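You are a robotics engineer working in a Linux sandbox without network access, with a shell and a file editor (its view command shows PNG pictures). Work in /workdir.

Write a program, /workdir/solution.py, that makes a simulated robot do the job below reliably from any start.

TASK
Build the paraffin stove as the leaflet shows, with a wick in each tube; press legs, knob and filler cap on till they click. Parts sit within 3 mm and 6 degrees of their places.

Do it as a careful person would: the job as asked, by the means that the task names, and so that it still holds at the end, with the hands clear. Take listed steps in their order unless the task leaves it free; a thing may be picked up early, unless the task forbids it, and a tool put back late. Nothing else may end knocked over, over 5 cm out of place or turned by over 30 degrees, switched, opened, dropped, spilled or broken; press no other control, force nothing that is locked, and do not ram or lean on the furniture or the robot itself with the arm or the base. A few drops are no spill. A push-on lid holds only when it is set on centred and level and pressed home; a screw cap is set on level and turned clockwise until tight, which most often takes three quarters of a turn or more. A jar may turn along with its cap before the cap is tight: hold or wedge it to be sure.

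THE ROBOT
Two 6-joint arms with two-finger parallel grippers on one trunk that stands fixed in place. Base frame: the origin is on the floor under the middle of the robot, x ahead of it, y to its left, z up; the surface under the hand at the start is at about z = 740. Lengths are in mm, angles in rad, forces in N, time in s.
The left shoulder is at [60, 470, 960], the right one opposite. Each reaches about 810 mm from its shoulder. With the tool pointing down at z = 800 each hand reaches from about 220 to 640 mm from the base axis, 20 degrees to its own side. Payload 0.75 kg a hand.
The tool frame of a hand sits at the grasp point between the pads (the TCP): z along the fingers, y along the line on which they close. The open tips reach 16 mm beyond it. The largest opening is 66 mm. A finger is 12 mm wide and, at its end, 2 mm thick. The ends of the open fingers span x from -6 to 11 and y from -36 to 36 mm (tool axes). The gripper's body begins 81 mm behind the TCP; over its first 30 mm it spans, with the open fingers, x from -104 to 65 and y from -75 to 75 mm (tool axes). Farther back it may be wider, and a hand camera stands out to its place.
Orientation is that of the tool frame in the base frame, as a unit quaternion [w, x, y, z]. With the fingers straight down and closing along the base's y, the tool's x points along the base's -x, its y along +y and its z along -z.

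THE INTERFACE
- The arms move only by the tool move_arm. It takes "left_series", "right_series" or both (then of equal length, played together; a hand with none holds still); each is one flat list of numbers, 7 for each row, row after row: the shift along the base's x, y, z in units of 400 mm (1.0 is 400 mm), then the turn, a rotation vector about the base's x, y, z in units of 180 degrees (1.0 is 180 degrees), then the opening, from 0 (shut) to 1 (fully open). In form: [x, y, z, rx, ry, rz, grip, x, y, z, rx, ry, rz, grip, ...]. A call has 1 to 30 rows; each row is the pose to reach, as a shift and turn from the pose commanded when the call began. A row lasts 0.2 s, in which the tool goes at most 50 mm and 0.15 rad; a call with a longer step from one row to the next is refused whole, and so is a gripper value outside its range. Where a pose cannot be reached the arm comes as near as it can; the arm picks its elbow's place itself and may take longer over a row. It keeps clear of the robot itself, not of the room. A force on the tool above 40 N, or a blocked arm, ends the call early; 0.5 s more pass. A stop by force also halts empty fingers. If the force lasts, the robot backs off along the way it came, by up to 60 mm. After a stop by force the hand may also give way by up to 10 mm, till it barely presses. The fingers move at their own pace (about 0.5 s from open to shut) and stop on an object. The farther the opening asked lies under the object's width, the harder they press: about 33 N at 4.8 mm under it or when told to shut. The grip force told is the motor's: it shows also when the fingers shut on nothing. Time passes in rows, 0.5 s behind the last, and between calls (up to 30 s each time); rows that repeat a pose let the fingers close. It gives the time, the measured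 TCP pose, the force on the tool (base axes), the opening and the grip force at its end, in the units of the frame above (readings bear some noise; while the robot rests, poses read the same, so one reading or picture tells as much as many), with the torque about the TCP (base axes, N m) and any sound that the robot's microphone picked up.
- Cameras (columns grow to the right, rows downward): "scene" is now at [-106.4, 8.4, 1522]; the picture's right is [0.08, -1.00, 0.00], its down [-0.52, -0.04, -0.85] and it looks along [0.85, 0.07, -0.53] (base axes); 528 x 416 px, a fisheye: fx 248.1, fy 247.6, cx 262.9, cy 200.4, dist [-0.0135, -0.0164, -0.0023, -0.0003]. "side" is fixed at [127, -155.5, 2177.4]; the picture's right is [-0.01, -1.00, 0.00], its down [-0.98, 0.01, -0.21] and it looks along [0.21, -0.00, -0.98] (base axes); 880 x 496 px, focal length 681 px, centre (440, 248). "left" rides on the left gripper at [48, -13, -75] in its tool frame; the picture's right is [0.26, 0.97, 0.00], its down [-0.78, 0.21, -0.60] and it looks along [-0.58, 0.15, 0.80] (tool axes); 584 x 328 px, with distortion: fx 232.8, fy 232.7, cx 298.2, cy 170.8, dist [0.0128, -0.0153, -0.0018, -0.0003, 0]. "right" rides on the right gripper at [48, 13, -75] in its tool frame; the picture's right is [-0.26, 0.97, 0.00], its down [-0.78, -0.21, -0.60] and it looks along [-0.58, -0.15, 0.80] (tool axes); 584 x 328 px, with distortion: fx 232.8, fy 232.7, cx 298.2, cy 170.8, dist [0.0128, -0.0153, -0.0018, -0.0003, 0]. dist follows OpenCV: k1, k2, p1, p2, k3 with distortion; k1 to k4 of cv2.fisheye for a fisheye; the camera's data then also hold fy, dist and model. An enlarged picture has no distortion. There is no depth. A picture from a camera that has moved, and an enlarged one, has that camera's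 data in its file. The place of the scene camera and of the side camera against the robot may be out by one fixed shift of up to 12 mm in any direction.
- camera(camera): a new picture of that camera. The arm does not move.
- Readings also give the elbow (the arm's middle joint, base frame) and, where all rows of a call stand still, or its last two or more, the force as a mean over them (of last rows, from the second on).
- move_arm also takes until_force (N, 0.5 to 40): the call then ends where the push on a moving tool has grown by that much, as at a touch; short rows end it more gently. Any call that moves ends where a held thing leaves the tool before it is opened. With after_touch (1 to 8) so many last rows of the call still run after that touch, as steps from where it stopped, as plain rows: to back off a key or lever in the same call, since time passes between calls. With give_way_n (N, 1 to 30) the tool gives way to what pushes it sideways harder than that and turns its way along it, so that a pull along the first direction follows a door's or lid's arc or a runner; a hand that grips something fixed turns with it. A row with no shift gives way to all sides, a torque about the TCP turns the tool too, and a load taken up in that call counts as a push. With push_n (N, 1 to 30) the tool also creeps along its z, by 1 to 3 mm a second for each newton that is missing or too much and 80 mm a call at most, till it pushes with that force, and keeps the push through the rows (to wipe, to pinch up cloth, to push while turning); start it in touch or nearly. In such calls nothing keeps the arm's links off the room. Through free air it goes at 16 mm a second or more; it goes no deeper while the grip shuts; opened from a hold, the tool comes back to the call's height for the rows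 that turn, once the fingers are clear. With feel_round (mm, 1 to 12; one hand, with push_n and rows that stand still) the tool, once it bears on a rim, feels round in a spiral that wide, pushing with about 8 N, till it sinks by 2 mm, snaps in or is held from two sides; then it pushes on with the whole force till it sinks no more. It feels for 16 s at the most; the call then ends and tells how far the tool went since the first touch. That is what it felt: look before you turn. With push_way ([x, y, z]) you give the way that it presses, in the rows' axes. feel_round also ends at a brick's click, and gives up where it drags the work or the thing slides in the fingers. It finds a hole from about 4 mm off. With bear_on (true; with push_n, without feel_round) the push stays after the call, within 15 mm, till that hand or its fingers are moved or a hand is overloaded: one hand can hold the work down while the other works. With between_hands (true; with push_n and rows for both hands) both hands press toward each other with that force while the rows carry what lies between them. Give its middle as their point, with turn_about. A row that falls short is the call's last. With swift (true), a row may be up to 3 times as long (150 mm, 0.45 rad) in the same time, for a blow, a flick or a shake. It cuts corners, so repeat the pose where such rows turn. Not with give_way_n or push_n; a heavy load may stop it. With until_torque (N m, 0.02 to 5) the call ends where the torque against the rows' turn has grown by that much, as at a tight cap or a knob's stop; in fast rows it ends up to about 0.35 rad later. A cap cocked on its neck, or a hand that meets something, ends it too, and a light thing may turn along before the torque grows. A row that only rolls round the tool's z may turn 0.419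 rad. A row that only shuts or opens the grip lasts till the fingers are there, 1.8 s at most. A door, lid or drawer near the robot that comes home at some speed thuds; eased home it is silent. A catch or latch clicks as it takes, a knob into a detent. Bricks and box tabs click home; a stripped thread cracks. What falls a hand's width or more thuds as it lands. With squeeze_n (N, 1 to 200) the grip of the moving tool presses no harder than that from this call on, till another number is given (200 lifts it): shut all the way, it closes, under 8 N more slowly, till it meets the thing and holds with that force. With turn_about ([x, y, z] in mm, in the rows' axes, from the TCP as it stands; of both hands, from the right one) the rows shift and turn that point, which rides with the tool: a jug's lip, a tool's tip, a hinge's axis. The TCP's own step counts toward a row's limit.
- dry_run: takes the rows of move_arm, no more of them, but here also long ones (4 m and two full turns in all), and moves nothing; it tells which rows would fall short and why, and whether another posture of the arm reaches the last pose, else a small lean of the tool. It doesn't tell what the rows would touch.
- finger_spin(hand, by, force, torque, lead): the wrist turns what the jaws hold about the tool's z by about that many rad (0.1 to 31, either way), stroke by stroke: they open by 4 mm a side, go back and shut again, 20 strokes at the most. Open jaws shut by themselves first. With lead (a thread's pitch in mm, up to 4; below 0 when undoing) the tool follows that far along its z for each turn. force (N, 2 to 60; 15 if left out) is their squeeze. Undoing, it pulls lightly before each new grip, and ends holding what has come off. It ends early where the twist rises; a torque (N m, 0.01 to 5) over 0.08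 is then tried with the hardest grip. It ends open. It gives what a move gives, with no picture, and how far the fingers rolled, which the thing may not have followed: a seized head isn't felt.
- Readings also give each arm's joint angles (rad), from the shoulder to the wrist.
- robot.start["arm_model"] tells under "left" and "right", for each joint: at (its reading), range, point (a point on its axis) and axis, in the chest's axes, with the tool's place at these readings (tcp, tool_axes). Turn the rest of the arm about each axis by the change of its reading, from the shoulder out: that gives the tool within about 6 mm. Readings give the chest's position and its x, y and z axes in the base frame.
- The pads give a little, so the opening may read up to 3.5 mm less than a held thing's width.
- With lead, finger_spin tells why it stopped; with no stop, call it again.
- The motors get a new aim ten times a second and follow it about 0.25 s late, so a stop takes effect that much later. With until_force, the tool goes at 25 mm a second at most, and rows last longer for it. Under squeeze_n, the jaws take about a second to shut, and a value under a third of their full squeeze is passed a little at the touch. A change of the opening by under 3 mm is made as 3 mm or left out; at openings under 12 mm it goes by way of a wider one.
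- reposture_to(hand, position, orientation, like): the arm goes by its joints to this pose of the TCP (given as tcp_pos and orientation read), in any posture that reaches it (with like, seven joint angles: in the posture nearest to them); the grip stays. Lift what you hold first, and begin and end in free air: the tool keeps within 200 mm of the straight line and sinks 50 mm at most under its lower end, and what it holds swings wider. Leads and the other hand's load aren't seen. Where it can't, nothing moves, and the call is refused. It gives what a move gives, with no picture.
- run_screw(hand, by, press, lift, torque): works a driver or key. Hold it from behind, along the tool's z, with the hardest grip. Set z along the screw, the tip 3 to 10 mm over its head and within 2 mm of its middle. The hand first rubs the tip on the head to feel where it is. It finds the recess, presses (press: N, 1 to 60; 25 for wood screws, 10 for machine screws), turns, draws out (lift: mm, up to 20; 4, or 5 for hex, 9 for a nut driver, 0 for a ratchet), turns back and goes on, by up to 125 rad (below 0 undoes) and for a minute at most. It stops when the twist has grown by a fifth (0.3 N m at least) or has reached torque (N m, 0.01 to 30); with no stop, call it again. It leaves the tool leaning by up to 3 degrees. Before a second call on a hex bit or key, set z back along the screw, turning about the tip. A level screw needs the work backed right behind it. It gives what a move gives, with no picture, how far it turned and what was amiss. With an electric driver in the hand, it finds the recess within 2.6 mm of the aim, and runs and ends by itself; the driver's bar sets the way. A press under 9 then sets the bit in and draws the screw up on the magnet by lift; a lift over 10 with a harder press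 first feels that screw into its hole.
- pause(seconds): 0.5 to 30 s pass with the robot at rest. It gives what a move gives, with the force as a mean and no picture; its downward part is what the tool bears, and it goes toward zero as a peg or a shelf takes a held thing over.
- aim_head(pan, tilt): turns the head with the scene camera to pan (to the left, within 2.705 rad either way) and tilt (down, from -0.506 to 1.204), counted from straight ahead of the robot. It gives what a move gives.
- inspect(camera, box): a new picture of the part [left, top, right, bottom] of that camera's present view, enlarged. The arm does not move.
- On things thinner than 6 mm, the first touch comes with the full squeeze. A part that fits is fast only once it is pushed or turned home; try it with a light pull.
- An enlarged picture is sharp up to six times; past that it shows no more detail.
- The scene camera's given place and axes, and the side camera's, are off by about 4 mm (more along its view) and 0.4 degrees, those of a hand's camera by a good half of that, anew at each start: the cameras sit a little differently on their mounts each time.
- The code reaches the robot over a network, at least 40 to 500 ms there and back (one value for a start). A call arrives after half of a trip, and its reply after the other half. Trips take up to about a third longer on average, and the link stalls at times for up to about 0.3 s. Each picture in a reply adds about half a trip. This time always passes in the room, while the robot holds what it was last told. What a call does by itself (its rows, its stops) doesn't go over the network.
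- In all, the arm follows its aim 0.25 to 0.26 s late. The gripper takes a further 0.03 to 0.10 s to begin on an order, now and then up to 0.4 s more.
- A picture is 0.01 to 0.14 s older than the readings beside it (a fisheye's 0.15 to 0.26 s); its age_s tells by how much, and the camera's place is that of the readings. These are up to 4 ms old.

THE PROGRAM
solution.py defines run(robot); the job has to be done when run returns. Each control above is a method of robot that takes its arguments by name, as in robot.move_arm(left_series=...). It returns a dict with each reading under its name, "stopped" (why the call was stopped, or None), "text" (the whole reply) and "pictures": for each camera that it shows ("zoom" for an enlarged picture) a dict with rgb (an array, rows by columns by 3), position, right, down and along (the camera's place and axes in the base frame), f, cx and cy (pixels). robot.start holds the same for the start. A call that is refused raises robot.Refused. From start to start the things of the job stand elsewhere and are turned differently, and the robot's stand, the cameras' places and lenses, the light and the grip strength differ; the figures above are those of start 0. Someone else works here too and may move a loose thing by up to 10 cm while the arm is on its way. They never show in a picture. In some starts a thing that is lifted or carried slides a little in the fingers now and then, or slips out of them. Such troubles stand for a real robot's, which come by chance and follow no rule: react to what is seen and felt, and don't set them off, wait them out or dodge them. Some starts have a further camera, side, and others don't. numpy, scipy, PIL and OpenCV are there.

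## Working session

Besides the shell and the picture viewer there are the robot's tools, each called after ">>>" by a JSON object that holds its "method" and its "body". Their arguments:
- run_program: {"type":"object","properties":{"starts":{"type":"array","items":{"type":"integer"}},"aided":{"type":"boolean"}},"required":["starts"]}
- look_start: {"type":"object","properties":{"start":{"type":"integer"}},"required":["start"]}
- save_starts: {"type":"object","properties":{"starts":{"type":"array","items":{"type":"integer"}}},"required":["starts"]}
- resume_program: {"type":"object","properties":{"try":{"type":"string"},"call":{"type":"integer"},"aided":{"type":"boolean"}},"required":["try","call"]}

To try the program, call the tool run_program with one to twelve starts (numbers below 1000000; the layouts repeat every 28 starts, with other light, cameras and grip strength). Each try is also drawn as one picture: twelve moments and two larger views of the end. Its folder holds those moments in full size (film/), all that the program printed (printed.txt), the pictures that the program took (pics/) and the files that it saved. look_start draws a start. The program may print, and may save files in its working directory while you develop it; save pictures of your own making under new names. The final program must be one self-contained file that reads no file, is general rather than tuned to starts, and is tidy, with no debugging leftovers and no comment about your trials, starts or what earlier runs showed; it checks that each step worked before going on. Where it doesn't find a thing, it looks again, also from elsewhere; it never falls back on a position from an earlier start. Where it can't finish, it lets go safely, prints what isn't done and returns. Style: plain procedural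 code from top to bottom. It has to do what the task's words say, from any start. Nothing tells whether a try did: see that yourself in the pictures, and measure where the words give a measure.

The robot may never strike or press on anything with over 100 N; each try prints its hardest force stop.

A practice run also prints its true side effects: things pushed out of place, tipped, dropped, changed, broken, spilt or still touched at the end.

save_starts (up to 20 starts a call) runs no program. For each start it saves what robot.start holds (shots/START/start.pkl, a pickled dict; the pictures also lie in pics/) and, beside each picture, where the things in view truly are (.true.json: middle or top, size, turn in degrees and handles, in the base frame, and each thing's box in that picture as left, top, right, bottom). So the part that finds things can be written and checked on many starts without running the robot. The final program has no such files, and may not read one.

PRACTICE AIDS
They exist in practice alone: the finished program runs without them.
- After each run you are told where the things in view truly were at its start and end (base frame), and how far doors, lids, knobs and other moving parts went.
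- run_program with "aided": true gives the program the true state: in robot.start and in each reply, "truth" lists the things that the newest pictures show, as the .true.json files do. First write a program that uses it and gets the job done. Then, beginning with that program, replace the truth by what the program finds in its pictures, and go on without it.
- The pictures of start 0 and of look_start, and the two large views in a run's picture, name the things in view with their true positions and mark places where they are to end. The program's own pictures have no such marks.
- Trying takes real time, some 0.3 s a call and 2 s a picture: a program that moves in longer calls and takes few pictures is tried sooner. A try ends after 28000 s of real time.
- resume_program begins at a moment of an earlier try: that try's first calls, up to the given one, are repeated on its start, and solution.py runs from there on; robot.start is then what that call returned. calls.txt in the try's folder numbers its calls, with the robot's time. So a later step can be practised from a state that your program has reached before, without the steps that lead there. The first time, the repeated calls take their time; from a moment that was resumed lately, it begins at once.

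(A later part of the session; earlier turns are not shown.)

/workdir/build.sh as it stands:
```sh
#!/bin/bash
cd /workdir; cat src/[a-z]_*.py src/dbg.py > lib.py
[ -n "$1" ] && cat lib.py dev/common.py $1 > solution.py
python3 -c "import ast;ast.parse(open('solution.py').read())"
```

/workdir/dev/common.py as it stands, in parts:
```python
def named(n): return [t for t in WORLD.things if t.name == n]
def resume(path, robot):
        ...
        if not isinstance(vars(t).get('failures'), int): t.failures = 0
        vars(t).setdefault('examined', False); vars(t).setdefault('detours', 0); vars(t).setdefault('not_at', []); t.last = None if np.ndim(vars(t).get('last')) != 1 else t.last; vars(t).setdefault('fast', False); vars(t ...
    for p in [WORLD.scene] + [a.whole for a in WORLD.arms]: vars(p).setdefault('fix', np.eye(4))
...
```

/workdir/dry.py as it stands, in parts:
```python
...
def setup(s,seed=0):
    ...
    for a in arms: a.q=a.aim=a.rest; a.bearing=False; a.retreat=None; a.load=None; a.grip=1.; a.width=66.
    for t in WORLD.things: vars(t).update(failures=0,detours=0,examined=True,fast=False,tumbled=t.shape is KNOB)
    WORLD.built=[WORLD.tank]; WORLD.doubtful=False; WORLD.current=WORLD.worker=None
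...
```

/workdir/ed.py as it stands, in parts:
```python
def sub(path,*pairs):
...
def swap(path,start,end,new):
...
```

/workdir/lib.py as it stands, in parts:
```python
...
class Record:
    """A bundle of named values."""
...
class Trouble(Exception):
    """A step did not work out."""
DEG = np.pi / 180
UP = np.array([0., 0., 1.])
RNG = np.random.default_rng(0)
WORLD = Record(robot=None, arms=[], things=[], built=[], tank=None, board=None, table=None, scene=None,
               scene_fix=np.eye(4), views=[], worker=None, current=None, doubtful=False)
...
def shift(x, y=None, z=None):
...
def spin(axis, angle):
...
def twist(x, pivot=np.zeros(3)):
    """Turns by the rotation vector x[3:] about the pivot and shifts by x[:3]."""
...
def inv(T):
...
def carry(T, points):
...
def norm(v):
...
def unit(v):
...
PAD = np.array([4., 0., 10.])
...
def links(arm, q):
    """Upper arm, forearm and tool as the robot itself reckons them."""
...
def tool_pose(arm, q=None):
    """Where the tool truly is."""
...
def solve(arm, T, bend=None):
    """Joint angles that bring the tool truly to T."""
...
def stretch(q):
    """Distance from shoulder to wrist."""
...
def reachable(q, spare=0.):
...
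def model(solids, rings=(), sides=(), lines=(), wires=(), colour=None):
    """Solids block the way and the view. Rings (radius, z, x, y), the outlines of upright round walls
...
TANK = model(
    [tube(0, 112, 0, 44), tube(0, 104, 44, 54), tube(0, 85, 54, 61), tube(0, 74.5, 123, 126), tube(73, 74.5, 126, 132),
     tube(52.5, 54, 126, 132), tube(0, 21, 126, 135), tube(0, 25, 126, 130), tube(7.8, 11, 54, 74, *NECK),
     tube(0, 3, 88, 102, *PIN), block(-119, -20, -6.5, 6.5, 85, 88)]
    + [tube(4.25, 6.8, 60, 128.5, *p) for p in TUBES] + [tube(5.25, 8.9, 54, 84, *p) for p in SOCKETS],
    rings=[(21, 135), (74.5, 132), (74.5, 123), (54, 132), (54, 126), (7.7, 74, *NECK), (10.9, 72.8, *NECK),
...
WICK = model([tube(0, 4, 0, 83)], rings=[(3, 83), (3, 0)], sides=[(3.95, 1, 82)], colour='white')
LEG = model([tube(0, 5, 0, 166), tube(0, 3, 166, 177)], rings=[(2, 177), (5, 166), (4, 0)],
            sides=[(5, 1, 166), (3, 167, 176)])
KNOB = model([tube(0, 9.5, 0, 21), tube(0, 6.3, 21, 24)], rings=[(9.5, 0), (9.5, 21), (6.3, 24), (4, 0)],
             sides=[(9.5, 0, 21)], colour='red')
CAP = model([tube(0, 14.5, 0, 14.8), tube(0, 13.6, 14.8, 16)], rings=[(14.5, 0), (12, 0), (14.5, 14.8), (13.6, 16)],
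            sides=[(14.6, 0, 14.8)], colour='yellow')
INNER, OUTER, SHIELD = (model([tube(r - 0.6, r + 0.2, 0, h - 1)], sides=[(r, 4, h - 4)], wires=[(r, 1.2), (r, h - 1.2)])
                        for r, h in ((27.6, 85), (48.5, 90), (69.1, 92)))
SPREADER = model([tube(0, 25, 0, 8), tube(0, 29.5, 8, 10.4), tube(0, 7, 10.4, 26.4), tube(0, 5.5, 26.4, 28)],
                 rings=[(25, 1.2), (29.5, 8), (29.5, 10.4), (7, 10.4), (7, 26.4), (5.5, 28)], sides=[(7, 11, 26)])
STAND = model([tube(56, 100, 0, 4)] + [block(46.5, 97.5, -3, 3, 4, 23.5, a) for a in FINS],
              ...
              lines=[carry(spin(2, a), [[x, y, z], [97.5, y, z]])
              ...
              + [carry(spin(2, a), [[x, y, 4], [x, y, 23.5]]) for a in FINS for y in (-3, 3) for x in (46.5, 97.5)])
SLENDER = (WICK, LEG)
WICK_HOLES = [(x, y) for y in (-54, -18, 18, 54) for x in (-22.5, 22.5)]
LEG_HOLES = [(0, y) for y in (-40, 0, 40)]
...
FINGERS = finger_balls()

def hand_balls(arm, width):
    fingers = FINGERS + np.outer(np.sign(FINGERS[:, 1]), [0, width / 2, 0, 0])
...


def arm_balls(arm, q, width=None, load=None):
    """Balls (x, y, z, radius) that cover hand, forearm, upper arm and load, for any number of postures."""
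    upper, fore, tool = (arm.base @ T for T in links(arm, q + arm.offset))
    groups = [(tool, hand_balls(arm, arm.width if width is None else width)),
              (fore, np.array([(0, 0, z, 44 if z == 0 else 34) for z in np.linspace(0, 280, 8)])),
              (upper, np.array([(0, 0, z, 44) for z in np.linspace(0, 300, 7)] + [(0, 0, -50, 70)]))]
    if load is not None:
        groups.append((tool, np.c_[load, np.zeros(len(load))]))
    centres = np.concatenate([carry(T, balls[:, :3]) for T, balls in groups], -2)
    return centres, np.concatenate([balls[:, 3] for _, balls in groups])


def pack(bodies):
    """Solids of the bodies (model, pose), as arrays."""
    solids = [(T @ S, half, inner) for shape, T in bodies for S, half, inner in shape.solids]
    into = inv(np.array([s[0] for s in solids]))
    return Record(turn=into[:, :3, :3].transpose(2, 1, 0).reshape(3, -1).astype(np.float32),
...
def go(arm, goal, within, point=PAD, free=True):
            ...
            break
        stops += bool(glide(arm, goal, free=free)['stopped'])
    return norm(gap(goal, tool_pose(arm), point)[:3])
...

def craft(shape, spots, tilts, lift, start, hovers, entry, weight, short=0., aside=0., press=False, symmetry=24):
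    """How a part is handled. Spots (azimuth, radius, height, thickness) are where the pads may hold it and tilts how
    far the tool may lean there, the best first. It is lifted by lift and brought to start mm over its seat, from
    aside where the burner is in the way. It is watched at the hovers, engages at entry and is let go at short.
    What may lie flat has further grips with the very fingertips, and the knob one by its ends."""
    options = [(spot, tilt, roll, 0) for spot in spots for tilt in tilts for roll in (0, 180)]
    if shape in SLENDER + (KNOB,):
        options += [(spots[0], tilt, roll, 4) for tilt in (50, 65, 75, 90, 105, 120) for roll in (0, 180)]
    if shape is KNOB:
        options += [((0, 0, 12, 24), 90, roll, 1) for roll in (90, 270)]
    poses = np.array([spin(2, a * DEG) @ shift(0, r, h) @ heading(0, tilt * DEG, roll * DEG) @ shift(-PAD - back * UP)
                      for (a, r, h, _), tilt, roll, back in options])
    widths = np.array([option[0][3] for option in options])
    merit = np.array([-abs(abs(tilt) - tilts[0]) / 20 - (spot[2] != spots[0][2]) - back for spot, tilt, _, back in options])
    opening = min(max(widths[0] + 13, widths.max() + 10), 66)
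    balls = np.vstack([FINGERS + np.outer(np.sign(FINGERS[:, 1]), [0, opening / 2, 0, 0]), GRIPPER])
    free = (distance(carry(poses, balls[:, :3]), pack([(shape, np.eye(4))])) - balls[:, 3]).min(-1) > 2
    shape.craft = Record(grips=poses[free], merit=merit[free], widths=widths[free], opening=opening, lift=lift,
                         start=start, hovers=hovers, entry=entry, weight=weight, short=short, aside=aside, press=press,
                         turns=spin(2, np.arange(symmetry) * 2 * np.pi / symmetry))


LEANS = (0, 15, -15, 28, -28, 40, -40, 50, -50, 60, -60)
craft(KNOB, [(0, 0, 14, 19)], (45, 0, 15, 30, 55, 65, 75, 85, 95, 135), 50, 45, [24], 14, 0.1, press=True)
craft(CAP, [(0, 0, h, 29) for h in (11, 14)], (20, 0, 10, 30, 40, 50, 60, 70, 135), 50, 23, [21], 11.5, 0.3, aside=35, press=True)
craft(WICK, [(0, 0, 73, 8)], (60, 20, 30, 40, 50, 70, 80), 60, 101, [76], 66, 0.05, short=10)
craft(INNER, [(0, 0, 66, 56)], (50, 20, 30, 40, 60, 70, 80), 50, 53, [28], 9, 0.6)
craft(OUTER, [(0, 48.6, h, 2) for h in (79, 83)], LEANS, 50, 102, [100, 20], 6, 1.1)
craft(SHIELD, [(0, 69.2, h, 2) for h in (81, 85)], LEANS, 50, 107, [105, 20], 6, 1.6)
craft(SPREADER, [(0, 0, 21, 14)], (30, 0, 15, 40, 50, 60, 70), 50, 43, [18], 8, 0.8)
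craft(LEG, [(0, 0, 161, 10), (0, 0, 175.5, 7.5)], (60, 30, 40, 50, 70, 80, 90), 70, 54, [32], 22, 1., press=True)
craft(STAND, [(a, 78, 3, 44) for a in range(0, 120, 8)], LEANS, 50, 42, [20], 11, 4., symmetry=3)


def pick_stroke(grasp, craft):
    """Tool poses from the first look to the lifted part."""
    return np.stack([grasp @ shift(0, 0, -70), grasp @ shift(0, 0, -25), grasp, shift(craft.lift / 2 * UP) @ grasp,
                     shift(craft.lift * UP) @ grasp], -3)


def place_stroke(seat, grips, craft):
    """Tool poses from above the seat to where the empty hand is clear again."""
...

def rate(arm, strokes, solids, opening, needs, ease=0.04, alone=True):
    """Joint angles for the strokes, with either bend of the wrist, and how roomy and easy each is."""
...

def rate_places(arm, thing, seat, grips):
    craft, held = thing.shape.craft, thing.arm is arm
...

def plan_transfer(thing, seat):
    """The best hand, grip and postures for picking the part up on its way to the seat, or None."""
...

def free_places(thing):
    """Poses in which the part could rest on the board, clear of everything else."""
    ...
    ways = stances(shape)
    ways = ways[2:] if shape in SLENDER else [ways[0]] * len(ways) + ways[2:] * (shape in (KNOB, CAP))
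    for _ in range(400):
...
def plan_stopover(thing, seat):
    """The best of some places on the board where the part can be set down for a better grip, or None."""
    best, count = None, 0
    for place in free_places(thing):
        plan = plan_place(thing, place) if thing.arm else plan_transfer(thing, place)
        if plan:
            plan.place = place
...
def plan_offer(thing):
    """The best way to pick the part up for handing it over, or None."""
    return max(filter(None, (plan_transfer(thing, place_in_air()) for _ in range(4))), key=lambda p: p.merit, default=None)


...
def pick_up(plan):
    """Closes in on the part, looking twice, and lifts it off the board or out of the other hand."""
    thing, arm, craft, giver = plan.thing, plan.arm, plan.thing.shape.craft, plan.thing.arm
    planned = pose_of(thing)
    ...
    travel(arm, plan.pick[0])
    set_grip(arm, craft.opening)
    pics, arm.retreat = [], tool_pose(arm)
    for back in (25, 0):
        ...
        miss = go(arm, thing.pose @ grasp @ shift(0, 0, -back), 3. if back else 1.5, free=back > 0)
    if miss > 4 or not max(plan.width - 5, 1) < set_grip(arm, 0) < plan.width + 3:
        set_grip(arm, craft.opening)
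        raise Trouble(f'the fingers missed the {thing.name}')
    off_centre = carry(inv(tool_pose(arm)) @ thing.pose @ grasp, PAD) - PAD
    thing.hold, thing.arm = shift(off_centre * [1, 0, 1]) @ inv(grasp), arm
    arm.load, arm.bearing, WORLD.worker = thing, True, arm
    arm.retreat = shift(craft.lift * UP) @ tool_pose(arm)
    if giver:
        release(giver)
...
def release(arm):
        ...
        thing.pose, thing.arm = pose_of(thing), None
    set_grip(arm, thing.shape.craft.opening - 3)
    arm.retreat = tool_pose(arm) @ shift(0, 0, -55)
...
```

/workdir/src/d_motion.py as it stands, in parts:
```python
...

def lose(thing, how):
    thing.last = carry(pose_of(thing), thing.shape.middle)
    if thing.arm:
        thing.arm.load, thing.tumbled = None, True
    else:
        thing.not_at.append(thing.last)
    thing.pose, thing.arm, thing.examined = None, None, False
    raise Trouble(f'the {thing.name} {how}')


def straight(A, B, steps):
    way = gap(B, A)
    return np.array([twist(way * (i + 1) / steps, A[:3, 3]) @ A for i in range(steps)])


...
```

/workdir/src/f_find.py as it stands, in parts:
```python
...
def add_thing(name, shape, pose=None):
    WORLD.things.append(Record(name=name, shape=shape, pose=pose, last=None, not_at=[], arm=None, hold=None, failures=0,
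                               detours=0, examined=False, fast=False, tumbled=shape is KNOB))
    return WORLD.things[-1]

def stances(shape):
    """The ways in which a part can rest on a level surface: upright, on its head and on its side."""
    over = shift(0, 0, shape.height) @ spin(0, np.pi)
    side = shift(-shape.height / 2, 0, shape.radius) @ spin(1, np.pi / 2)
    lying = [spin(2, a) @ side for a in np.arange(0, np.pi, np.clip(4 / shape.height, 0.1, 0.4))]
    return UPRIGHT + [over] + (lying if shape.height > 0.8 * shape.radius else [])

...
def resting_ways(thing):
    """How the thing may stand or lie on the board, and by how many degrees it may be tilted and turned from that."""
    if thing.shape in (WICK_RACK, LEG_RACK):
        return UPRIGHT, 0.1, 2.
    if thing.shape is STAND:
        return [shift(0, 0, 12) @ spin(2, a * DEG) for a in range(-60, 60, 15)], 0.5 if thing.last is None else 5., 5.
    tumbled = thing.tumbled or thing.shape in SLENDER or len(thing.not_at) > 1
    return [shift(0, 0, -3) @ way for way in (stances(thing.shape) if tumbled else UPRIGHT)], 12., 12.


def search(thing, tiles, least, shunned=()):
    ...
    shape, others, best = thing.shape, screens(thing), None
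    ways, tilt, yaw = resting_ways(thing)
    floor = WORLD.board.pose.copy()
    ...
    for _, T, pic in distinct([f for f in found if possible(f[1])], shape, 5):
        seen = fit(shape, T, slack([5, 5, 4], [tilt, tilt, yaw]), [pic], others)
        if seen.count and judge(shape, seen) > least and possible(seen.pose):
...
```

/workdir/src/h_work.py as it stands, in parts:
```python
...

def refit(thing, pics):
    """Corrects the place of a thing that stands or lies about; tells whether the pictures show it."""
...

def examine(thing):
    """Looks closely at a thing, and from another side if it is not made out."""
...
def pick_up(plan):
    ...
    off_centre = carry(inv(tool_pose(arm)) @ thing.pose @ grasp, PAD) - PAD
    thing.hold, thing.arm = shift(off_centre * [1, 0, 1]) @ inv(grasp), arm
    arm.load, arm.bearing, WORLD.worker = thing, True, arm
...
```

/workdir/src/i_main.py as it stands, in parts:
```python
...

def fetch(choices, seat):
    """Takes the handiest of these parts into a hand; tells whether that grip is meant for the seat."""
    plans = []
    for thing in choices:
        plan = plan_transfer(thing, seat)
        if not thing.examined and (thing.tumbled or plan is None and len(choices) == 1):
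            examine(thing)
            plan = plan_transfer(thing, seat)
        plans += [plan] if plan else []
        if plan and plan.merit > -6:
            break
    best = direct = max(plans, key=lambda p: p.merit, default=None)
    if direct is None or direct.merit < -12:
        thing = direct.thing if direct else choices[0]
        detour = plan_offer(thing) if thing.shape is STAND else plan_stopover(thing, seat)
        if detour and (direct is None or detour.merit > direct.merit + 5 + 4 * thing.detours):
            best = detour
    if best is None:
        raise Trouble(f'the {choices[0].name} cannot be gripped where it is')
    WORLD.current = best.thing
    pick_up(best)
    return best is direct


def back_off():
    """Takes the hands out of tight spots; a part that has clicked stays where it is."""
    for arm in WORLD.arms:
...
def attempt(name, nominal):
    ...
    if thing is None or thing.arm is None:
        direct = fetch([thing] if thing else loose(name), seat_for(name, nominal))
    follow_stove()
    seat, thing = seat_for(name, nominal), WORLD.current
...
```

```bash
cd /workdir && cp -r src src_bak_025 && cat ed.py && cat > /tmp/e1.py <<'E'
from ed import *
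swap('src/b_shapes.py','def hand_balls','def pack', '''def arm_balls(arm, q, width=None, load=None):
    """Balls (centres and radii) that cover hand, forearm, upper arm and load, for any number of postures."""
    upper, fore, tool = (arm.base @ T for T in links(arm, q + arm.offset))
    lens = arm.mount[:3, 3]
    groups = [(tool, np.vstack([FINGERS, GRIPPER, [*(lens + [4, 0, -7]), 14], [*(lens + [-17, 0, -11]), 8]])),
              (fore, np.array([(0, 0, z, 44 if z == 0 else 34) for z in np.linspace(0, 280, 8)])),
              (upper, np.array([(0, 0, z, 44) for z in np.linspace(0, 300, 7)] + [(0, 0, -50, 70)]))]
    if load is not None:
        groups.append((tool, np.c_[load, np.zeros(len(load))]))
    centres = np.concatenate([carry(T, balls[:, :3]) for T, balls in groups], -2)
    half_open = np.asarray(arm.width if width is None else width)[..., None, None] / 2
    centres[..., :len(FINGERS), :] += half_open * np.sign(FINGERS[:, 1:2]) * tool[..., None, :3, 1]
    return centres, np.concatenate([balls[:, 3] for _, balls in groups])


''')
swap('src/g_plan.py','def craft','def place_stroke', '''def craft(shape, spots, tilts, lift, start, hovers, entry, weight, short=0., aside=0., press=False, symmetry=24):
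    """How a part is handled. Spots (azimuth, radius, height, thickness, demerit) are where the pads may hold it, and
    tilts how far the tool may lean there, the best first. It is lifted by lift and brought to start mm over its
    seat, from aside where the burner is in the way. It is watched at the hovers, engages at entry and is let go at
    short. What may lie flat has further grips with the very fingertips, the knob also by its ends; the small parts
    can be gripped with the fingers barely open."""
    options = [(spot, tilt, roll, 0) for spot in spots for tilt in tilts for roll in (0, 180)]
    if shape in SLENDER + (KNOB,):
        options += [(spots[0], tilt, roll, 3.5) for tilt in (50, 62, 75, 90, 105, 118, 130) for roll in (0, 180)]
    if shape is KNOB:
        options += [((0, 0, 12, 24, 0), tilt, roll, 1) for tilt in (80, 90, 100) for roll in (90, 270)]
    grips = np.array([spin(2, a * DEG) @ shift(0, r, h) @ heading(0, tilt * DEG, roll * DEG) @ shift(-PAD - back * UP)
                      for (a, r, h, _, _), tilt, roll, back in options])
    widths = np.array([spot[3] for spot, _, _, _ in options])
    merit = np.array([-abs(abs(tilt) - tilts[0]) / 20 - spot[4] - back for spot, tilt, _, back in options])
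    opening = min(widths[0] + 13, 66)
    balls = np.vstack([FINGERS + np.outer(np.sign(FINGERS[:, 1]), [0, max(opening / 2, widths.max() / 2 + 5), 0, 0]), GRIPPER])
    free = (distance(carry(grips, balls[:, :3]), pack([(shape, np.eye(4))])) - balls[:, 3]).min(-1) > 2
    plays = (13, 6) if shape in SMALL else (13,)
    shape.craft = Record(grips=np.vstack([grips[free]] * len(plays)), widths=np.tile(widths[free], len(plays)),
                         merit=np.concatenate([merit[free] - (13 - play) / 3 for play in plays]),
                         openings=np.concatenate([np.minimum(widths[free] + play, 66) for play in plays]),
                         opening=opening, lift=lift, start=start, hovers=hovers, entry=entry, weight=weight, short=short,
                         aside=aside, press=press, turns=spin(2, np.arange(symmetry) * 2 * np.pi / symmetry))


LEANS = (0, 15, -15, 28, -28, 40, -40, 50, -50, 60, -60)
craft(KNOB, [(0, 0, 14, 19, 0)], (45, 0, 15, 30, 55, 65, 75, 85, 95, 110, 135), 50, 45, [24], 14, 0.1, press=True)
craft(CAP, [(0, 0, 11, 29, 0), (0, 0, 14, 29, 3)], (20, 0, 10, 30, 40, 50, 60, 70, 135), 50, 23, [21], 11.5, 0.3,
      aside=35, press=True)
craft(WICK, [(0, 0, 73, 8, 0)], (60, 20, 30, 40, 50, 70, 80), 60, 101, [76], 66, 0.05, short=10)
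craft(INNER, [(0, 0, 66, 56, 0)], (50, 20, 30, 40, 60, 70, 80), 50, 53, [28], 9, 0.6)
craft(OUTER, [(0, 48.6, 79, 2, 0), (0, 48.6, 83, 2, 2)], LEANS, 50, 102, [100, 20], 6, 1.1)
craft(SHIELD, [(0, 69.2, 81, 2, 0), (0, 69.2, 85, 2, 2)], LEANS, 50, 107, [105, 20], 6, 1.6)
craft(SPREADER, [(0, 0, 20.7, 14, 0)], (30, 0, 15, 40, 50, 60, 70), 50, 43, [18], 8, 0.8)
craft(LEG, [(0, 0, 161, 10, 0), (0, 0, 167, 10, 4), (0, 0, 175, 7.5, 9)], (60, 30, 40, 50, 70, 80, 90), 70, 54, [32], 22, 1.,
      press=True)
craft(STAND, [(a, 78, h, 44, h + 1) for a in range(0, 120, 8) for h in (-1, 3)], LEANS, 50, 42, [20], 11, 4., symmetry=3)


def flip(shape):
    return shift(0, 0, shape.height) @ spin(0, np.pi)


def ways_round(thing):
    """The turns of a part about itself for which its grips serve as well, and the skew of each in degrees: a small
    part that lies flat may be met askew, since the jaws turn it."""
    shape, pose, turns = thing.shape, pose_of(thing), thing.shape.craft.turns
    if thing.arm or abs(pose[2, 2]) > 0.7 or shape is STAND:
        return turns, np.zeros(len(turns))
    turns = spin(2, np.arctan2(-pose[2, 1], -pose[2, 0])) @ turns
    if shape is WICK:
        turns = np.vstack([turns, turns @ flip(shape)])
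    if shape not in SMALL:
        return turns, np.zeros(len(turns))
    turns = np.vstack([turns[:1] @ spin(2, np.radians([-8, 8])), turns[:5], turns[-4:]])
    skews = np.array([0, -14, 14, -28, 28])
    yaws = np.array([inv(pose) @ twist(np.r_[0, 0, 0, UP * skew * DEG], carry(pose, shape.middle)) @ pose for skew in skews])
    return (yaws[:, None] @ turns).reshape(-1, 4, 4), np.repeat(np.abs(skews), len(turns))


def pick_stroke(grasp, shape):
    """Tool poses from the first look to the lifted part; a small part is lifted partly back the way the hand came."""
    way = unit(UP - 2 * (shape in SMALL) * grasp[..., :3, 2] * [1, 1, 0] / 3)
    return np.stack([grasp @ shift(0, 0, -70), grasp @ shift(0, 0, -25), grasp, shift(6 * way) @ grasp,
                     shift(shape.craft.lift * way) @ grasp], -3)


''')
swap('src/g_plan.py','def rate(','def rate_places', '''def rate(arm, strokes, solids, openings, needs, ease=0.04, alone=True):
    """Joint angles for the strokes (by grip and turn), with either bend of the wrist, and how roomy and easy each is."""
    q = np.stack([solve(arm, strokes, bend) for bend in (1, -1)], -3)
    merit = np.full(q.shape[:-2], -np.inf)
    able = reachable(q, ease).all(-1) & (np.abs(np.diff(q, axis=-2)).max((-1, -2)) < 0.9)
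    good, openings = q[able], np.broadcast_to(np.reshape(openings, (-1, 1, 1)), able.shape)[able]
    if len(good):
        spare = np.full(len(good), 8.)
        for i in 2, 0, 4, 1, 3:
            left = spare > -1.5
            if left.any():
                room_left = clearance(arm, good[left, i], solids, width=openings[left], alone=alone) - needs[i]
                spare[left] = np.minimum(spare[left], room_left)
        strain = (np.maximum(stretch(good) - 555, 0) / 8 + 10 * np.maximum(0.55 - np.abs(good[..., 4]), 0)
                  + 2 * np.maximum(np.abs(good[..., 3]) - 1.3, 0)).max(-1)
        roominess = np.interp(spare, [-1.5, 0, 1, 3, 8], [-12, -7, -4.5, -2.2, 0.3])
        merit[able] = np.where(spare > -1.5, roominess - strain, -np.inf)
    return q.reshape(len(strokes), -1, 5, 6), merit.reshape(len(strokes), -1)


''')
swap('src/g_plan.py','def plan_transfer','def free_places', '''def rate_picks(thing):
    """For each free hand, the grips in which it can pick the part up, with the best few postures for each."""
    craft, (turns, skews), options = thing.shape.craft, ways_round(thing), []
    strokes = pick_stroke(pose_of(thing) @ turns @ craft.grips[:, None], thing.shape)
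    for arm in [a for a in WORLD.arms if a is not thing.arm]:
        picks, merit = rate(arm, strokes, room(thing), craft.openings, (12, 4, 0, 4.5, 10), alone=thing.arm is None)
        merit = merit + craft.merit[:, None] - np.repeat(skews, 2) / 7
        usable = np.nonzero(merit.max(1) > -np.inf)[0]
        if len(usable):
            best = usable[:, None], np.argsort(-merit[usable], 1)[:, :16]
            pads, lenses = (carry(strokes[best[0], best[1] // 2, i], p) for i, p in ((2, PAD), (1, arm.mount[:3, 3])))
            view = distance(np.linspace(0.88 * pads + 0.12 * lenses, lenses, 14), screens(thing)).min(0)
            options.append(Record(arm=arm, usable=usable, picks=picks[best], skews=skews[best[1] // 2],
                                  merit=merit[best] - np.interp(view, [3, 12], [7, 0])))
    return options


def plan_transfer(thing, seat, options=None):
    """The best hand, grip and postures for picking the part up on its way to the seat, or None."""
    craft, best = thing.shape.craft, None
    for option in rate_picks(thing) if options is None else options:
        places, place_merit = rate_places(option.arm, thing, seat, craft.grips[option.usable])
        swirl = norm(option.picks[:, :, None, 4, 3:] - places[:, None, :, 0, 3:])
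        merit = option.merit[:, :, None] + place_merit[:, None] - 0.8 * swirl + (option.arm is WORLD.worker)
        merit += RNG.normal(0, min(0.7 * thing.failures, 2), option.merit.shape)[..., None]
        g, i, _ = np.unravel_index(merit.argmax(), merit.shape)
        if merit.max() > (best.merit if best else -np.inf):
            k = option.usable[g]
            best = Record(merit=merit.max(), thing=thing, arm=option.arm, grip=craft.grips[k], width=craft.widths[k],
                          opening=craft.openings[k], pick=option.picks[g, i], skew=option.skews[g, i])
    return best


''')
sub('src/g_plan.py','''    best, count = None, 0
    for place in free_places(thing):
        plan = plan_place(thing, place) if thing.arm else plan_transfer(thing, place)
''','''    best, count, options = None, 0, None if thing.arm else rate_picks(thing)
    for place in free_places(thing):
        plan = plan_place(thing, place) if thing.arm else plan_transfer(thing, place, options)
''','''    return max(filter(None, (plan_transfer(thing, place_in_air()) for _ in range(4))), key=lambda p: p.merit, default=None)
''','''    options = rate_picks(thing)
    plans = [plan_transfer(thing, place_in_air(), options) for _ in range(4)]
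    return max(filter(None, plans), key=lambda p: p.merit, default=None)
''',"(shape in (KNOB, CAP))","(shape in SMALL)")
sub('src/b_shapes.py','SLENDER = (WICK, LEG)\n','''LEG_ENDS = model(LEG.solids, rings=LEG.rings, sides=[(5, 1, 14), (5, 152, 166), (3, 167, 176)])
SLENDER, SMALL = (WICK, LEG), (KNOB, CAP)
''')
sub('src/h_work.py','''    set_grip(arm, craft.opening)
    pics,''','''    set_grip(arm, plan.opening)
    pics,''','''    if miss > 4 or not max(plan.width - 5, 1) < set_grip(arm, 0) < plan.width + 3:
        set_grip(arm, craft.opening)
''','''    if miss > 4 or not max(plan.width - 5, 1) < set_grip(arm, 0) < plan.width + 3 + plan.skew / 5:
        set_grip(arm, plan.opening)
''',"shift(off_centre * [1, 0, 1]) @ inv(grasp), arm","shift(off_centre * [1, 0, 1]) @ inv(plan.grip), arm",
"    arm.retreat = shift(craft.lift * UP) @ tool_pose(arm)\n","    arm.retreat = pick_stroke(tool_pose(arm), thing.shape)[4]\n",
"thing, arm, craft, giver = plan.thing, plan.arm, plan.thing.shape.craft, plan.thing.arm","thing, arm, giver = plan.thing, plan.arm, plan.thing.arm",
"set_grip(arm, thing.shape.craft.opening - 3)","set_grip(arm, arm.width + 11)")
sub('src/d_motion.py',"glide(arm, goal, free=free)['stopped']","glide(arm, goal, 18 if free else 7, free)['stopped']")
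E
python3 /tmp/e1.py 2>&1 || PYTHONPATH=. python3 /tmp/e1.py; ./build.sh; python3 -c "
from lib import *
for s in KNOB,CAP,WICK,INNER,OUTER,SHIELD,SPREADER,LEG,STAND: print(shape_name(s),len(s.craft.grips),s.craft.opening,sorted(set((round(np.arccos(-G[2,2])/DEG),round(carry(G,PAD)[2])) for G in s.craft.grips)))"
```

```text
def sub(path,*pairs):
    path='/workdir/src/'+path if '/' not in path else path
    s=open(path).read()
    for a,b in zip(pairs[::2],pairs[1::2]):
        assert s.count(a)==1,(path,a,s.count(a)); s=s.replace(a,b)
    open(path,'w').write(s)
def swap(path,start,end,new):
    path='/workdir/src/'+path if '/' not in path else path
    s=open(path).read(); a=s.index(start); b=s.index(end,a+1) if end else len(s)
    open(path,'w').write(s[:a]+new+s[b:])
KNOB 84 32 [(0, 14), (15, 14), (30, 14), (45, 14), (50, 16), (55, 14), (62, 16), (65, 14), (75, 14), (75, 15), (80, 12), (85, 14), (90, 12), (90, 14), (95, 14), (100, 12), (105, 13), (110, 14), (118, 12), (130, 12), (135, 14)]
CAP 72 42 [(0, 11), (0, 14), (10, 11), (10, 14), (20, 11), (20, 14), (30, 11), (30, 14), (40, 11), (40, 14), (50, 11), (50, 14), (60, 11), (60, 14), (70, 11), (70, 14), (135, 11), (135, 14)]
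WICK 28 21 [(20, 73), (30, 73), (40, 73), (50, 73), (50, 75), (60, 73), (62, 75), (70, 73), (75, 74), (80, 73), (90, 73), (105, 72), (118, 71), (130, 71)]
INNER 14 66 [(20, 66), (30, 66), (40, 66), (50, 66), (60, 66), (70, 66), (80, 66)]
OUTER 28 15 [(0, 79), (0, 83), (15, 79), (15, 83), (28, 79), (28, 83), (40, 79), (40, 83), (50, 83)]
SHIELD 32 15 [(0, 81), (0, 85), (15, 81), (15, 85), (28, 81), (28, 85), (40, 81), (40, 85), (50, 81), (50, 85)]
SPREADER 11 27 [(0, 21), (15, 21), (30, 21), (40, 21), (50, 21), (60, 21), (70, 21)]
LEG 56 23.0 [(30, 161), (30, 167), (30, 175), (40, 161), (40, 167), (40, 175), (50, 161), (50, 163), (50, 167), (50, 175), (60, 161), (60, 167), (60, 175), (62, 163), (70, 161), (70, 167), (70, 175), (75, 162), (80, 161), (80, 167), (80, 175), (90, 161), (90, 167), (90, 175), (105, 160), (118, 159), (130, 159)]
STAND 220 57 [(0, -1), (0, 3), (15, -1), (15, 3), (28, -1), (28, 3), (40, -1), (40, 3), (50, -1), (50, 3)]
```

```bash
cd /workdir && cat > /tmp/e2.py <<'E'
from ed import *
sub('src/g_plan.py','(0, 0, 20.7, 14, 0)','(0, 0, 21, 14, 0)','''def flip(shape):
    return shift(0, 0, shape.height) @ spin(0, np.pi)


''','')
sub('src/f_find.py','''def stances(shape):
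    """The ways in which a part can rest on a level surface: upright, on its head and on its side."""
    over = shift(0, 0, shape.height) @ spin(0, np.pi)
''','''def flip(shape):
    return shift(0, 0, shape.height) @ spin(0, np.pi)


def stances(shape):
    """The ways in which a part can rest on a level surface: upright, on its head and on its side."""
''','return UPRIGHT + [over] +','return UPRIGHT + [flip(shape)] +',
'detours=0, examined=False,','detours=0, home=None, examined=False,',
'''    """How the thing may stand or lie on the board, and by how many degrees it may be tilted and turned from that."""
    if thing.shape in (WICK_RACK, LEG_RACK):
        return UPRIGHT, 0.1, 2.
    if thing.shape is STAND:
        return [shift(0, 0, 12) @ spin(2, a * DEG) for a in range(-60, 60, 15)], 0.5 if thing.last is None else 5., 5.
    tumbled = thing.tumbled or thing.shape in SLENDER or len(thing.not_at) > 1
    return [shift(0, 0, -3) @ way for way in (stances(thing.shape) if tumbled else UPRIGHT)], 12., 12.
''','''    """How the thing may stand or lie on the board, and how far it may be off from that."""
    if thing.shape in (WICK_RACK, LEG_RACK):
        return UPRIGHT, slack([5, 5, 0.3], [0.1, 0.1, 2])
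    if thing.shape is STAND:
        ways = [shift(0, 0, 12) @ spin(2, a * DEG) for a in range(-60, 60, 15)]
        return ways, slack([5, 5, 1], [0.5, 0.5, 5]) if thing.last is None else slack(5, 5)
    tumbled = thing.tumbled or thing.shape in SLENDER or len(thing.not_at) > 1
    return [shift(0, 0, -3) @ way for way in (stances(thing.shape) if tumbled else UPRIGHT)], slack([5, 5, 4], 12)
''','ways, tilt, yaw = resting_ways(thing)','ways, doubt = resting_ways(thing)','fit(shape, T, slack([5, 5, 4], [tilt, tilt, yaw]), [pic], others)','fit(shape, T, doubt, [pic], others)')
swap('src/h_work.py','def refit','def examine','''def doubt_about(thing, pose):
    """How far a thing that stands or lies about may be from this pose."""
    shape, first_look = thing.shape, thing.tumbled and not thing.examined
    if shape is STAND:
        return slack(4, 3) if thing.last is not None or thing.arm else slack([4, 4, 1.5], [0.7, 0.7, 2])
    if shape in SLENDER and pose[2, 2] > 0.97:
        return slack([3.5, 3.5, 1], 0.01) + slack(0.01, [1.5, 1.5, 0.01], pose[:3, 3])
    tilt = 14 if shape in SMALL else 9 if first_look else 5
    return slack([6, 6, 5] if first_look else [4, 4, 2], 0.01) + slack(0.01, [tilt, tilt, 0.01], axes=pose[:3, :3])


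def tumbles(thing):
    """The poses that a part may have, about the same middle, if it has fallen over."""
    shape = thing.shape
    if shape is STAND or shape in SLENDER or thing.examined or not thing.tumbled:
        return []
    ways = stances(shape)
    ways = [thing.pose @ flip(shape)] + ways + [way @ flip(shape) for way in ways[2:]]
    return [shift(carry(thing.pose - way, shape.middle)) @ way for way in ways]


def refit(thing, pics):
    """Corrects the place of a thing that stands or lies about; tells whether the pictures show it."""
    shape, others = thing.shape, screens(thing)
    fits = [fit(shape, pose, doubt_about(thing, pose), pics, others) for pose in [thing.pose] + tumbles(thing)]
    seen = max(fits, key=lambda s: s.score * s.count / (s.count + 8))
    if seen.score < (0.55 if shape is KNOB else 0.42) or seen.count < 20:
        return False
    if shape is LEG and thing.tumbled and not thing.examined:
        doubt = slack([0.7, 0.7, 4], 0.3, axes=seen.pose[:3, :3])
        ends = [fit(LEG_ENDS, pose, doubt, pics, others) for pose in (seen.pose, seen.pose @ flip(LEG))]
        seen = max(ends, key=lambda s: s.score + 0.1 * s.pose[2, 2])
    thing.pose = seen.pose
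    if thing.arm:
        thing.hold = inv(tool_pose(thing.arm)) @ seen.pose
    return True


''')
sub('src/h_work.py','''    thing.hold, thing.arm = shift(''','''    thing.home = None if giver else thing.pose
    thing.hold, thing.arm = shift(''')
swap('src/d_motion.py','def lose','def straight','''def lose(thing, how):
    """Forgets where a thing is; one that slips out right over the place it came from is first looked for there."""
    pose, home, thing.home = pose_of(thing), thing.home if thing.arm else None, None
    thing.last = carry(pose, thing.shape.middle)
    if thing.arm:
        thing.arm.load, thing.tumbled = None, True
    elif not thing.tumbled:
        thing.not_at.append(thing.last)
    thing.pose = home if home is not None and norm((pose - home)[:2, 3]) < 25 else None
    thing.arm, thing.examined = None, False
    raise Trouble(f'the {thing.name} {how}')


''')
swap('src/i_main.py','def fetch','def back_off','''def fetch(choices, seat):
    """Takes the handiest of these parts into a hand; tells whether that grip is meant for the seat."""
    plans = []
    for thing in sorted(choices, key=lambda t: t.tumbled + t.failures):
        WORLD.current = thing
        if not thing.examined and (thing.tumbled or thing.shape is CAP):
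            examine(thing)
        plans += filter(None, [plan_transfer(thing, seat)])
        if plans and plans[-1].merit > -6:
            break
    best = direct = max(plans, key=lambda p: p.merit, default=None)
    if direct is None or direct.merit < -12:
        thing = direct.thing if direct else thing
        detour = plan_offer(thing) if thing.shape is STAND else plan_stopover(thing, seat)
        if detour and (direct is None or detour.merit > direct.merit + 5 + 4 * thing.detours):
            best = detour
    if best is None:
        thing.examined = False
        examine(thing)
        raise Trouble(f'the {thing.name} cannot be gripped where it is')
    WORLD.current = best.thing
    pick_up(best)
    return best is direct


''')
sub('src/i_main.py','''        direct = fetch([thing] if thing else loose(name), seat_for(name, nominal))
''','''        in_the_way = [t for t in loose(name) if norm((t.pose - WORLD.tank.pose)[:2, 3]) < TANK.radius]
        direct = fetch(in_the_way or loose(name), seat_for(name, nominal))
''')
sub('src/dbg.py',"vars(t).setdefault('examined', False);","vars(t).setdefault('examined', False); vars(t).setdefault('home', None);")
sub('/workdir/dry.py','detours=0,examined=True','detours=0,home=None,examined=True')
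E
PYTHONPATH=. python3 /tmp/e2.py; ./build.sh; cat t7.py; ls dev/*.state dev/*.pkl
```

```text
from lib import *
import lib,sys,time,pickle
DBG.quiet=True
for s in sys.argv[1:]:
    d=f'runs/012_start{s}/'; load_state(d+'s.state'); res=[]
    for t in WORLD.things: t.not_at=[]; t.last=None
    WORLD.board.shape=BOARD; WORLD.table=add_thing('table',TABLE,WORLD.tank.pose)
    tiles=[];k=0
    for x0,x1 in (-270,-50),(-50,240):
        for y0,y1 in (-510,-200),(-200,110),(110,420):
            p=load_pic(d+f'tile{k}.pic'); p.fix=np.eye(4); tiles.append((p,work_area(x0,x1,y0,y1)));k+=1
    for name, shape in PARTS: add_thing(name, shape)
    lib.overview=lambda: tiles
    t0=time.time(); survey(); print('start',s,round(time.time()-t0),WORLD.tank.pose[:3,3])
    print('  ',' | '.join(f"{t.name[:6]} {None if t.pose is None else carry(inv(WORLD.tank.pose)@t.pose,t.shape.middle).round().astype(int)}" for t in WORLD.things if t.name not in ('wick','leg','tank','table','battens','board')))
    save_state(f'dev/survey{s}')
dev/blobs.pkl
dev/survey0.state
dev/survey1.state
dev/survey11.state
dev/survey20.state
dev/survey21.state
dev/survey23.state
dev/survey27.state
dev/survey4.stateTraceback (most recent call last):
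  File "/tmp/e2.py", line 119, in <module>
    sub('src/dbg.py',"vars(t).setdefault('examined', False);","vars(t).setdefault('examined', False); vars(t).setdefault('home', None);")
    ~~~^^^^^^^^^^^^^^^^^^^^^^^^^^^^^^^^^^^^^^^^^^^^^^^^^^^^^^^^^^^^^^^^^^^^^^^^^^^^^^^^^^^^^^^^^^^^^^^^^^^^^^^^^^^^^^^^^^^^^^^^^^^^^^^^^^
  File "/workdir/ed.py", line 5, in sub
    assert s.count(a)==1,(path,a,s.count(a)); s=s.replace(a,b)
           ^^^^^^^^^^^^^
AssertionError: ('src/dbg.py', "vars(t).setdefault('examined', False);", 0)
```

```bash
cd /workdir && cat > /tmp/e3.py <<'E'
from ed import *
sub('/workdir/dev/common.py',"vars(t).setdefault('examined', False);","vars(t).setdefault('examined', False); vars(t).setdefault('home', None);")
sub('/workdir/dry.py','detours=0,examined=True','detours=0,home=None,examined=True')
sub('src/d_motion.py','    elif not thing.tumbled:\n','    else:\n')
E
PYTHONPATH=. python3 /tmp/e3.py; ./build.sh; cat > t32.py <<'E'
import sys,time; from lib import *; import lib
DBG.quiet=True
load_state('runs/025_start20/s1_199.state')
log,fits,truth=lib._pk.load(open('runs/025_start20/log.pkl','rb'))
F={f['n']:f for f in fits}
k=named('knob')[0]; P0=k.pose
for t in WORLD.things: t.home=None
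for p in 203,207:
    k.pose=P0; t0=time.time(); r=refit(k,[load_pic(f'runs/025_start20/p{p}.pic')]); print(r,carry(k.pose,KNOB.middle),k.pose[:3,2],time.time()-t0)
for a in WORLD.arms: a.q=a.rest
def show(k,seat):
    t0=time.time(); p=plan_transfer(k,seat); t1=time.time(); s=plan_stopover(k,seat)
    for x in p,s: print('   ',x and (x.arm.side,round(x.merit,1),round(np.arccos(-x.grip[2,2])/DEG),x.width,x.opening,x.skew,tool_pose(x.arm,x.pick[2])[:3,2]))
    print('    time',t1-t0,time.time()-t1)
seat=WORLD.tank.pose@STEPS[1][1]
show(k,seat); k.pose=F[115]['pose']; show(k,seat)
load_state('runs/025_start0/s1_136.state')
log,fits,truth=lib._pk.load(open('runs/025_start0/log.pkl','rb')); F={f['n']:f for f in fits}
k=named('knob')[0]; k.pose=F[91]['pose']; show(k,WORLD.tank.pose@STEPS[1][1])
load_state('runs/025_start0/s15_546.state')
k=[t for t in named('leg') if norm(t.pose[:2,3]-[321,-36])<20][0]; k.tumbled=True
for p in 570,574:
    k.pose=F[234]['pose']@(flip(LEG) if p==574 else np.eye(4)); DBG.quiet=False; print(refit(k,[load_pic(f'runs/025_start0/p{p}.pic')]),k.pose[:3,2])
E
python3 t32.py
```

```text
True [418.95 156.05 762.2 ] [-0.6  0.8  0. ] 2.6993794441223145
True [418.14 157.49 761.43] [-0.61  0.79  0.05] 2.8937270641326904
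    None
    ('left', np.float64(-27.4), 90, np.int64(24), np.int64(30), np.int64(28), array([-0.26,  0.  , -0.96]))
    time 0.7409203052520752 2.7392706871032715
    None
    ('left', np.float64(-17.8), 90, np.int64(19), np.int64(25), np.int64(14), array([-0.46, -0.19, -0.87]))
    time 0.7360866069793701 3.9077205657958984
    ('right', np.float64(-12.8), 90, np.int64(19), np.int64(32), np.int64(0), array([ 0.24, -0.1 , -0.97]))
    ('right', np.float64(-16.6), 62, np.int64(19), np.int64(25), np.int64(0), array([ 0.24, -0.6 , -0.76]))
    time 1.01033616065979 8.781338691711426
[0]   fit1 LEG [570] sc 0.70 n 112 [-0.22  0.31  0.84] [-0.01  0.27  0.  ]
[0]   fit2 LEG_ENDS [570] sc 0.71 n 76 [-0.03 -0.2   0.5 ] [ 0.02 -0.08  0.  ]
[0]   fit3 LEG_ENDS [570] sc 0.49 n 48 [-0.07 -0.27 -8.04] [ 0.05 -0.05  0.  ]
True [-0. -0.  1.]
[0]   fit4 LEG [574] sc 0.76 n 77 [-1.   -2.05 -7.39] [-3.29  1.14 -0.02]
[0]   fit5 LEG_ENDS [574] sc 0.65 n 25 [-0.06 -0.26 -0.82] [ 0.06 -0.   -0.  ]
[0]   fit6 LEG_ENDS [574] sc 0.68 n 41 [-0.11 -0.31 10.35] [ 0.24 -0.05  0.  ]
True [0.01 0.05 1.  ]
```

```bash
cd /workdir && cat > t33.py <<'E'
import sys,time; from lib import *; import lib
DBG.quiet=True
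def limit(arm,q,t,w):
    c,r=arm_balls(arm,q,w); o=[]
    for u in WORLD.things:
        if u is t or u.pose is None: continue
        d=distance(c,pack([(u.shape,u.pose)]))-r; o.append((round(float(d.min()),1),u.name,int(d.argmin())))
    return sorted(o)[0]
def why(k,seat,n=6):
    craft=k.shape.craft
    for o in rate_picks(k):
        pm=rate_places(o.arm,k,seat,craft.grips[o.usable])[1].max(1)
        for g in np.argsort(-o.merit.max(1))[:n]:
            i=o.merit[g].argmax(); u=o.usable[g]; q=o.picks[g,i]; G=craft.grips[u]
            print(o.arm.side,f'{o.merit[g,i]:.1f} own {craft.merit[u]:.1f} place {pm[g]:.1f} t{np.arccos(-G[2,2])/DEG:.0f} w{craft.widths[u]}/{craft.openings[u]} sk{o.skews[g,i]}',tool_pose(o.arm,q[2])[:3,2],f'st{stretch(q).max():.0f}',q[2,3:5],*[limit(o.arm,x,k,craft.openings[u]) for x in q])
if __name__=='__main__':
    load_state('runs/025_start20/s1_199.state')
    log,fits,truth=lib._pk.load(open('runs/025_start20/log.pkl','rb'))
    F={f['n']:f for f in fits}
    k=named('knob')[0]; P0=k.pose
    refit(k,[load_pic(f'runs/025_start20/p203.pic')]); 
    for a in WORLD.arms: a.q=a.rest
    seat=WORLD.tank.pose@STEPS[1][1]
    why(k,seat); print([ (t.name,t.pose[:3,3].round()) for t in WORLD.things if 'rack' in t.name])
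    load_state('runs/025_start0/s1_136.state')
    log,fits,truth=lib._pk.load(open('runs/025_start0/log.pkl','rb')); F={f['n']:f for f in fits}
    k=named('knob')[0]; k.pose=F[91]['pose']; print(k.pose); why(k,WORLD.tank.pose@STEPS[1][1],10)
E
python3 t33.py | sed "s/'//g"; grep -h -o '"name": "[a-z ]*rack"[^}]*' shots/20/pics/*scene*.true.json | cut -c1-200; python3 - <<'E'
import json,glob
for f in glob.glob('/workdir/shots/20/pics/*.true.json'):
    for t in json.load(open(f))['things']:
        if 'wick' not in t['name'] or 'rack' in t['name']: print(f[-22:-10],t['name'],t['centre'],t.get('size'))
E
```

```text
left -8.6 own -3.8 place -inf t100 w24/37 sk0 [-0.31 -0.01 -0.95] st550 [-0.22  1.35] (25.7, wick, 12) (9.9, wick, 38) (0.9, board, 1) (5.4, wick, 44) (15.5, wick, 24)
left -9.6 own -6.1 place -inf t100 w24/30 sk0 [-0.21  0.06 -0.98] st541 [-0.11  1.29] (27.2, leg, 46) (12.7, wick, 36) (1.8, board, 1) (7.8, board, 1) (20.0, leg, 46)
left -10.6 own -6.5 place -inf t105 w19/32 sk14 [-0.29  0.06 -0.96] st559 [-0.15  1.39] (31.6, tank, 90) (13.2, tank, 90) (4.2, board, 0) (10.1, board, 0) (20.2, tank, 90)
left -10.7 own -4.8 place -inf t95 w19/25 sk0 [-0.26 -0.09 -0.96] st528 [-0.26  1.22] (22.5, leg, 76) (13.1, leg, 76) (0.4, board, 0) (6.3, board, 0) (14.7, leg, 76)
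left -11.1 own -2.5 place -inf t95 w19/32 sk0 [-0.26 -0.09 -0.96] st528 [-0.26  1.22] (22.5, leg, 76) (13.1, leg, 76) (-0.5, board, 0) (5.4, board, 0) (14.7, leg, 76)
left -11.3 own -6.5 place -inf t105 w19/32 sk0 [-0.36  0.06 -0.93] st566 [-0.18  1.47] (31.2, leg, 74) (13.4, leg, 74) (2.0, board, 5) (7.5, leg, 74) (16.0, leg, 74)
[(wick rack, array([395., 260., 751.])), (leg rack, array([372., 114., 749.]))]
[[  -0.     -0.93    0.37  265.14]
 [   0.      0.37    0.93 -215.55]
 [  -1.      0.     -0.    750.41]
 [   0.      0.      0.      1.  ]]
right -7.4 own -3.2 place -inf t90 w24/37 sk14 [ 0.14 -0.02 -0.99] st331 [-0.25  0.55] (65.5, leg, 74) (22.3, board, 0) (5.2, table, 4) (7.7, board, 0) (46.1, board, 0)
right -8.2 own -3.2 place -inf t90 w24/37 sk14 [ 0.14 -0.02 -0.99] st328 [-0.26  0.55] (66.1, board, 5) (22.0, board, 5) (5.3, table, 1) (6.9, board, 5) (45.9, board, 5)
right -8.6 own -2.8 place -inf t80 w24/37 sk14 [ 0.11 -0.19 -0.98] st375 [-0.29  0.79] (43.1, leg, 75) (18.6, board, 0) (1.8, table, 4) (6.0, board, 6) (42.2, board, 0)
right -8.8 own -3.8 place -inf t100 w24/37 sk0 [ 0.52 -0.02 -0.85] st291 [-1.24  0.59] (65.3, table, 5) (22.2, table, 5) (0.8, table, 5) (6.5, table, 5) (48.2, table, 5)
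right -8.9 own -2.8 place -inf t80 w24/37 sk14 [ 0.11 -0.19 -0.98] st372 [-0.29  0.78] (49.3, leg, 76) (18.3, board, 5) (1.9, table, 1) (5.8, board, 11) (42.1, board, 5)
right -9.3 own -3.8 place -inf t100 w24/37 sk14 [-0.11  0.19 -0.98] st327 [0.44 0.57] (58.5, board, 4) (18.2, board, 4) (1.8, table, 4) (7.1, board, 5) (40.7, board, 4)
right -9.5 own -5.6 place -inf t90 w24/30 sk14 [ 0.14 -0.02 -0.99] st331 [-0.25  0.55] (65.5, leg, 74) (22.6, board, 0) (5.2, table, 4) (8.2, board, 0) (46.2, board, 0)
right -10.1 own -5.1 place -inf t80 w24/30 sk14 [ 0.11 -0.19 -0.98] st375 [-0.29  0.79] (43.1, leg, 75) (19.4, board, 0) (2.4, table, 4) (6.8, board, 6) (42.9, board, 0)
right -10.1 own -5.6 place -inf t90 w24/30 sk14 [-0. -0. -1.] st346 [0.   0.63] (59.1, leg, 76) (20.5, board, 5) (5.8, board, 17) (7.2, board, 5) (44.6, board, 5)
right -10.2 own -6.1 place -inf t100 w24/30 sk0 [ 0.52 -0.02 -0.85] st291 [-1.24  0.59] (65.4, table, 5) (22.6, table, 5) (1.3, table, 5) (7.0, table, 5) (48.7, table, 5)
ics/000_side stove tank [530.0, -20.0, 819.0] [224.0, 230.0, 135.0]
ics/000_side inner sleeve [331.0, 0.0, 794.0] [58.0, 58.0, 85.0]
ics/000_side outer sleeve [476.0, -427.0, 793.0] [100.0, 100.0, 90.0]
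ics/000_side wind shield [657.0, -268.0, 798.0] [141.0, 141.0, 92.0]
ics/000_side flame spreader [391.0, -222.0, 766.0] [59.0, 59.0, 28.0]
ics/000_side pot stand [558.0, 235.0, 775.0] [200.0, 200.0, 23.0]
ics/000_side stove leg [368.0, 155.0, 840.0] [10.0, 10.0, 177.0]
ics/000_side stove leg [368.0, 115.0, 840.0] [10.0, 10.0, 177.0]
cs/000_scene stove tank [530.0, -20.0, 819.0] [224.0, 230.0, 135.0]
cs/000_scene inner sleeve [331.0, 0.0, 794.0] [58.0, 58.0, 85.0]
cs/000_scene outer sleeve [476.0, -427.0, 793.0] [100.0, 100.0, 90.0]
cs/000_scene wind shield [657.0, -268.0, 798.0] [141.0, 141.0, 92.0]
cs/000_scene flame spreader [391.0, -222.0, 766.0] [59.0, 59.0, 28.0]
cs/000_scene pot stand [558.0, 235.0, 775.0] [200.0, 200.0, 23.0]
cs/000_scene stove leg [368.0, 155.0, 840.0] [10.0, 10.0, 177.0]
cs/000_scene stove leg [368.0, 115.0, 840.0] [10.0, 10.0, 177.0]
cs/000_right stove tank [530.0, -20.0, 819.0] [224.0, 230.0, 135.0]
cs/000_right inner sleeve [331.0, 0.0, 794.0] [58.0, 58.0, 85.0]
cs/000_right outer sleeve [476.0, -427.0, 793.0] [100.0, 100.0, 90.0]
cs/000_right wind shield [657.0, -268.0, 798.0] [141.0, 141.0, 92.0]
cs/000_right flame spreader [391.0, -222.0, 766.0] [59.0, 59.0, 28.0]
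cs/000_right pot stand [558.0, 235.0, 775.0] [200.0, 200.0, 23.0]
cs/000_right stove leg [368.0, 155.0, 840.0] [10.0, 10.0, 177.0]
cs/000_right stove leg [368.0, 115.0, 840.0] [10.0, 10.0, 177.0]
ics/000_left stove tank [530.0, -20.0, 819.0] [224.0, 230.0, 135.0]
ics/000_left inner sleeve [331.0, 0.0, 794.0] [58.0, 58.0, 85.0]
ics/000_left outer sleeve [476.0, -427.0, 793.0] [100.0, 100.0, 90.0]
ics/000_left wind shield [657.0, -268.0, 798.0] [141.0, 141.0, 92.0]
ics/000_left flame spreader [391.0, -222.0, 766.0] [59.0, 59.0, 28.0]
ics/000_left pot stand [558.0, 235.0, 775.0] [200.0, 200.0, 23.0]
ics/000_left stove leg [368.0, 155.0, 840.0] [10.0, 10.0, 177.0]
ics/000_left stove leg [368.0, 115.0, 840.0] [10.0, 10.0, 177.0]
```

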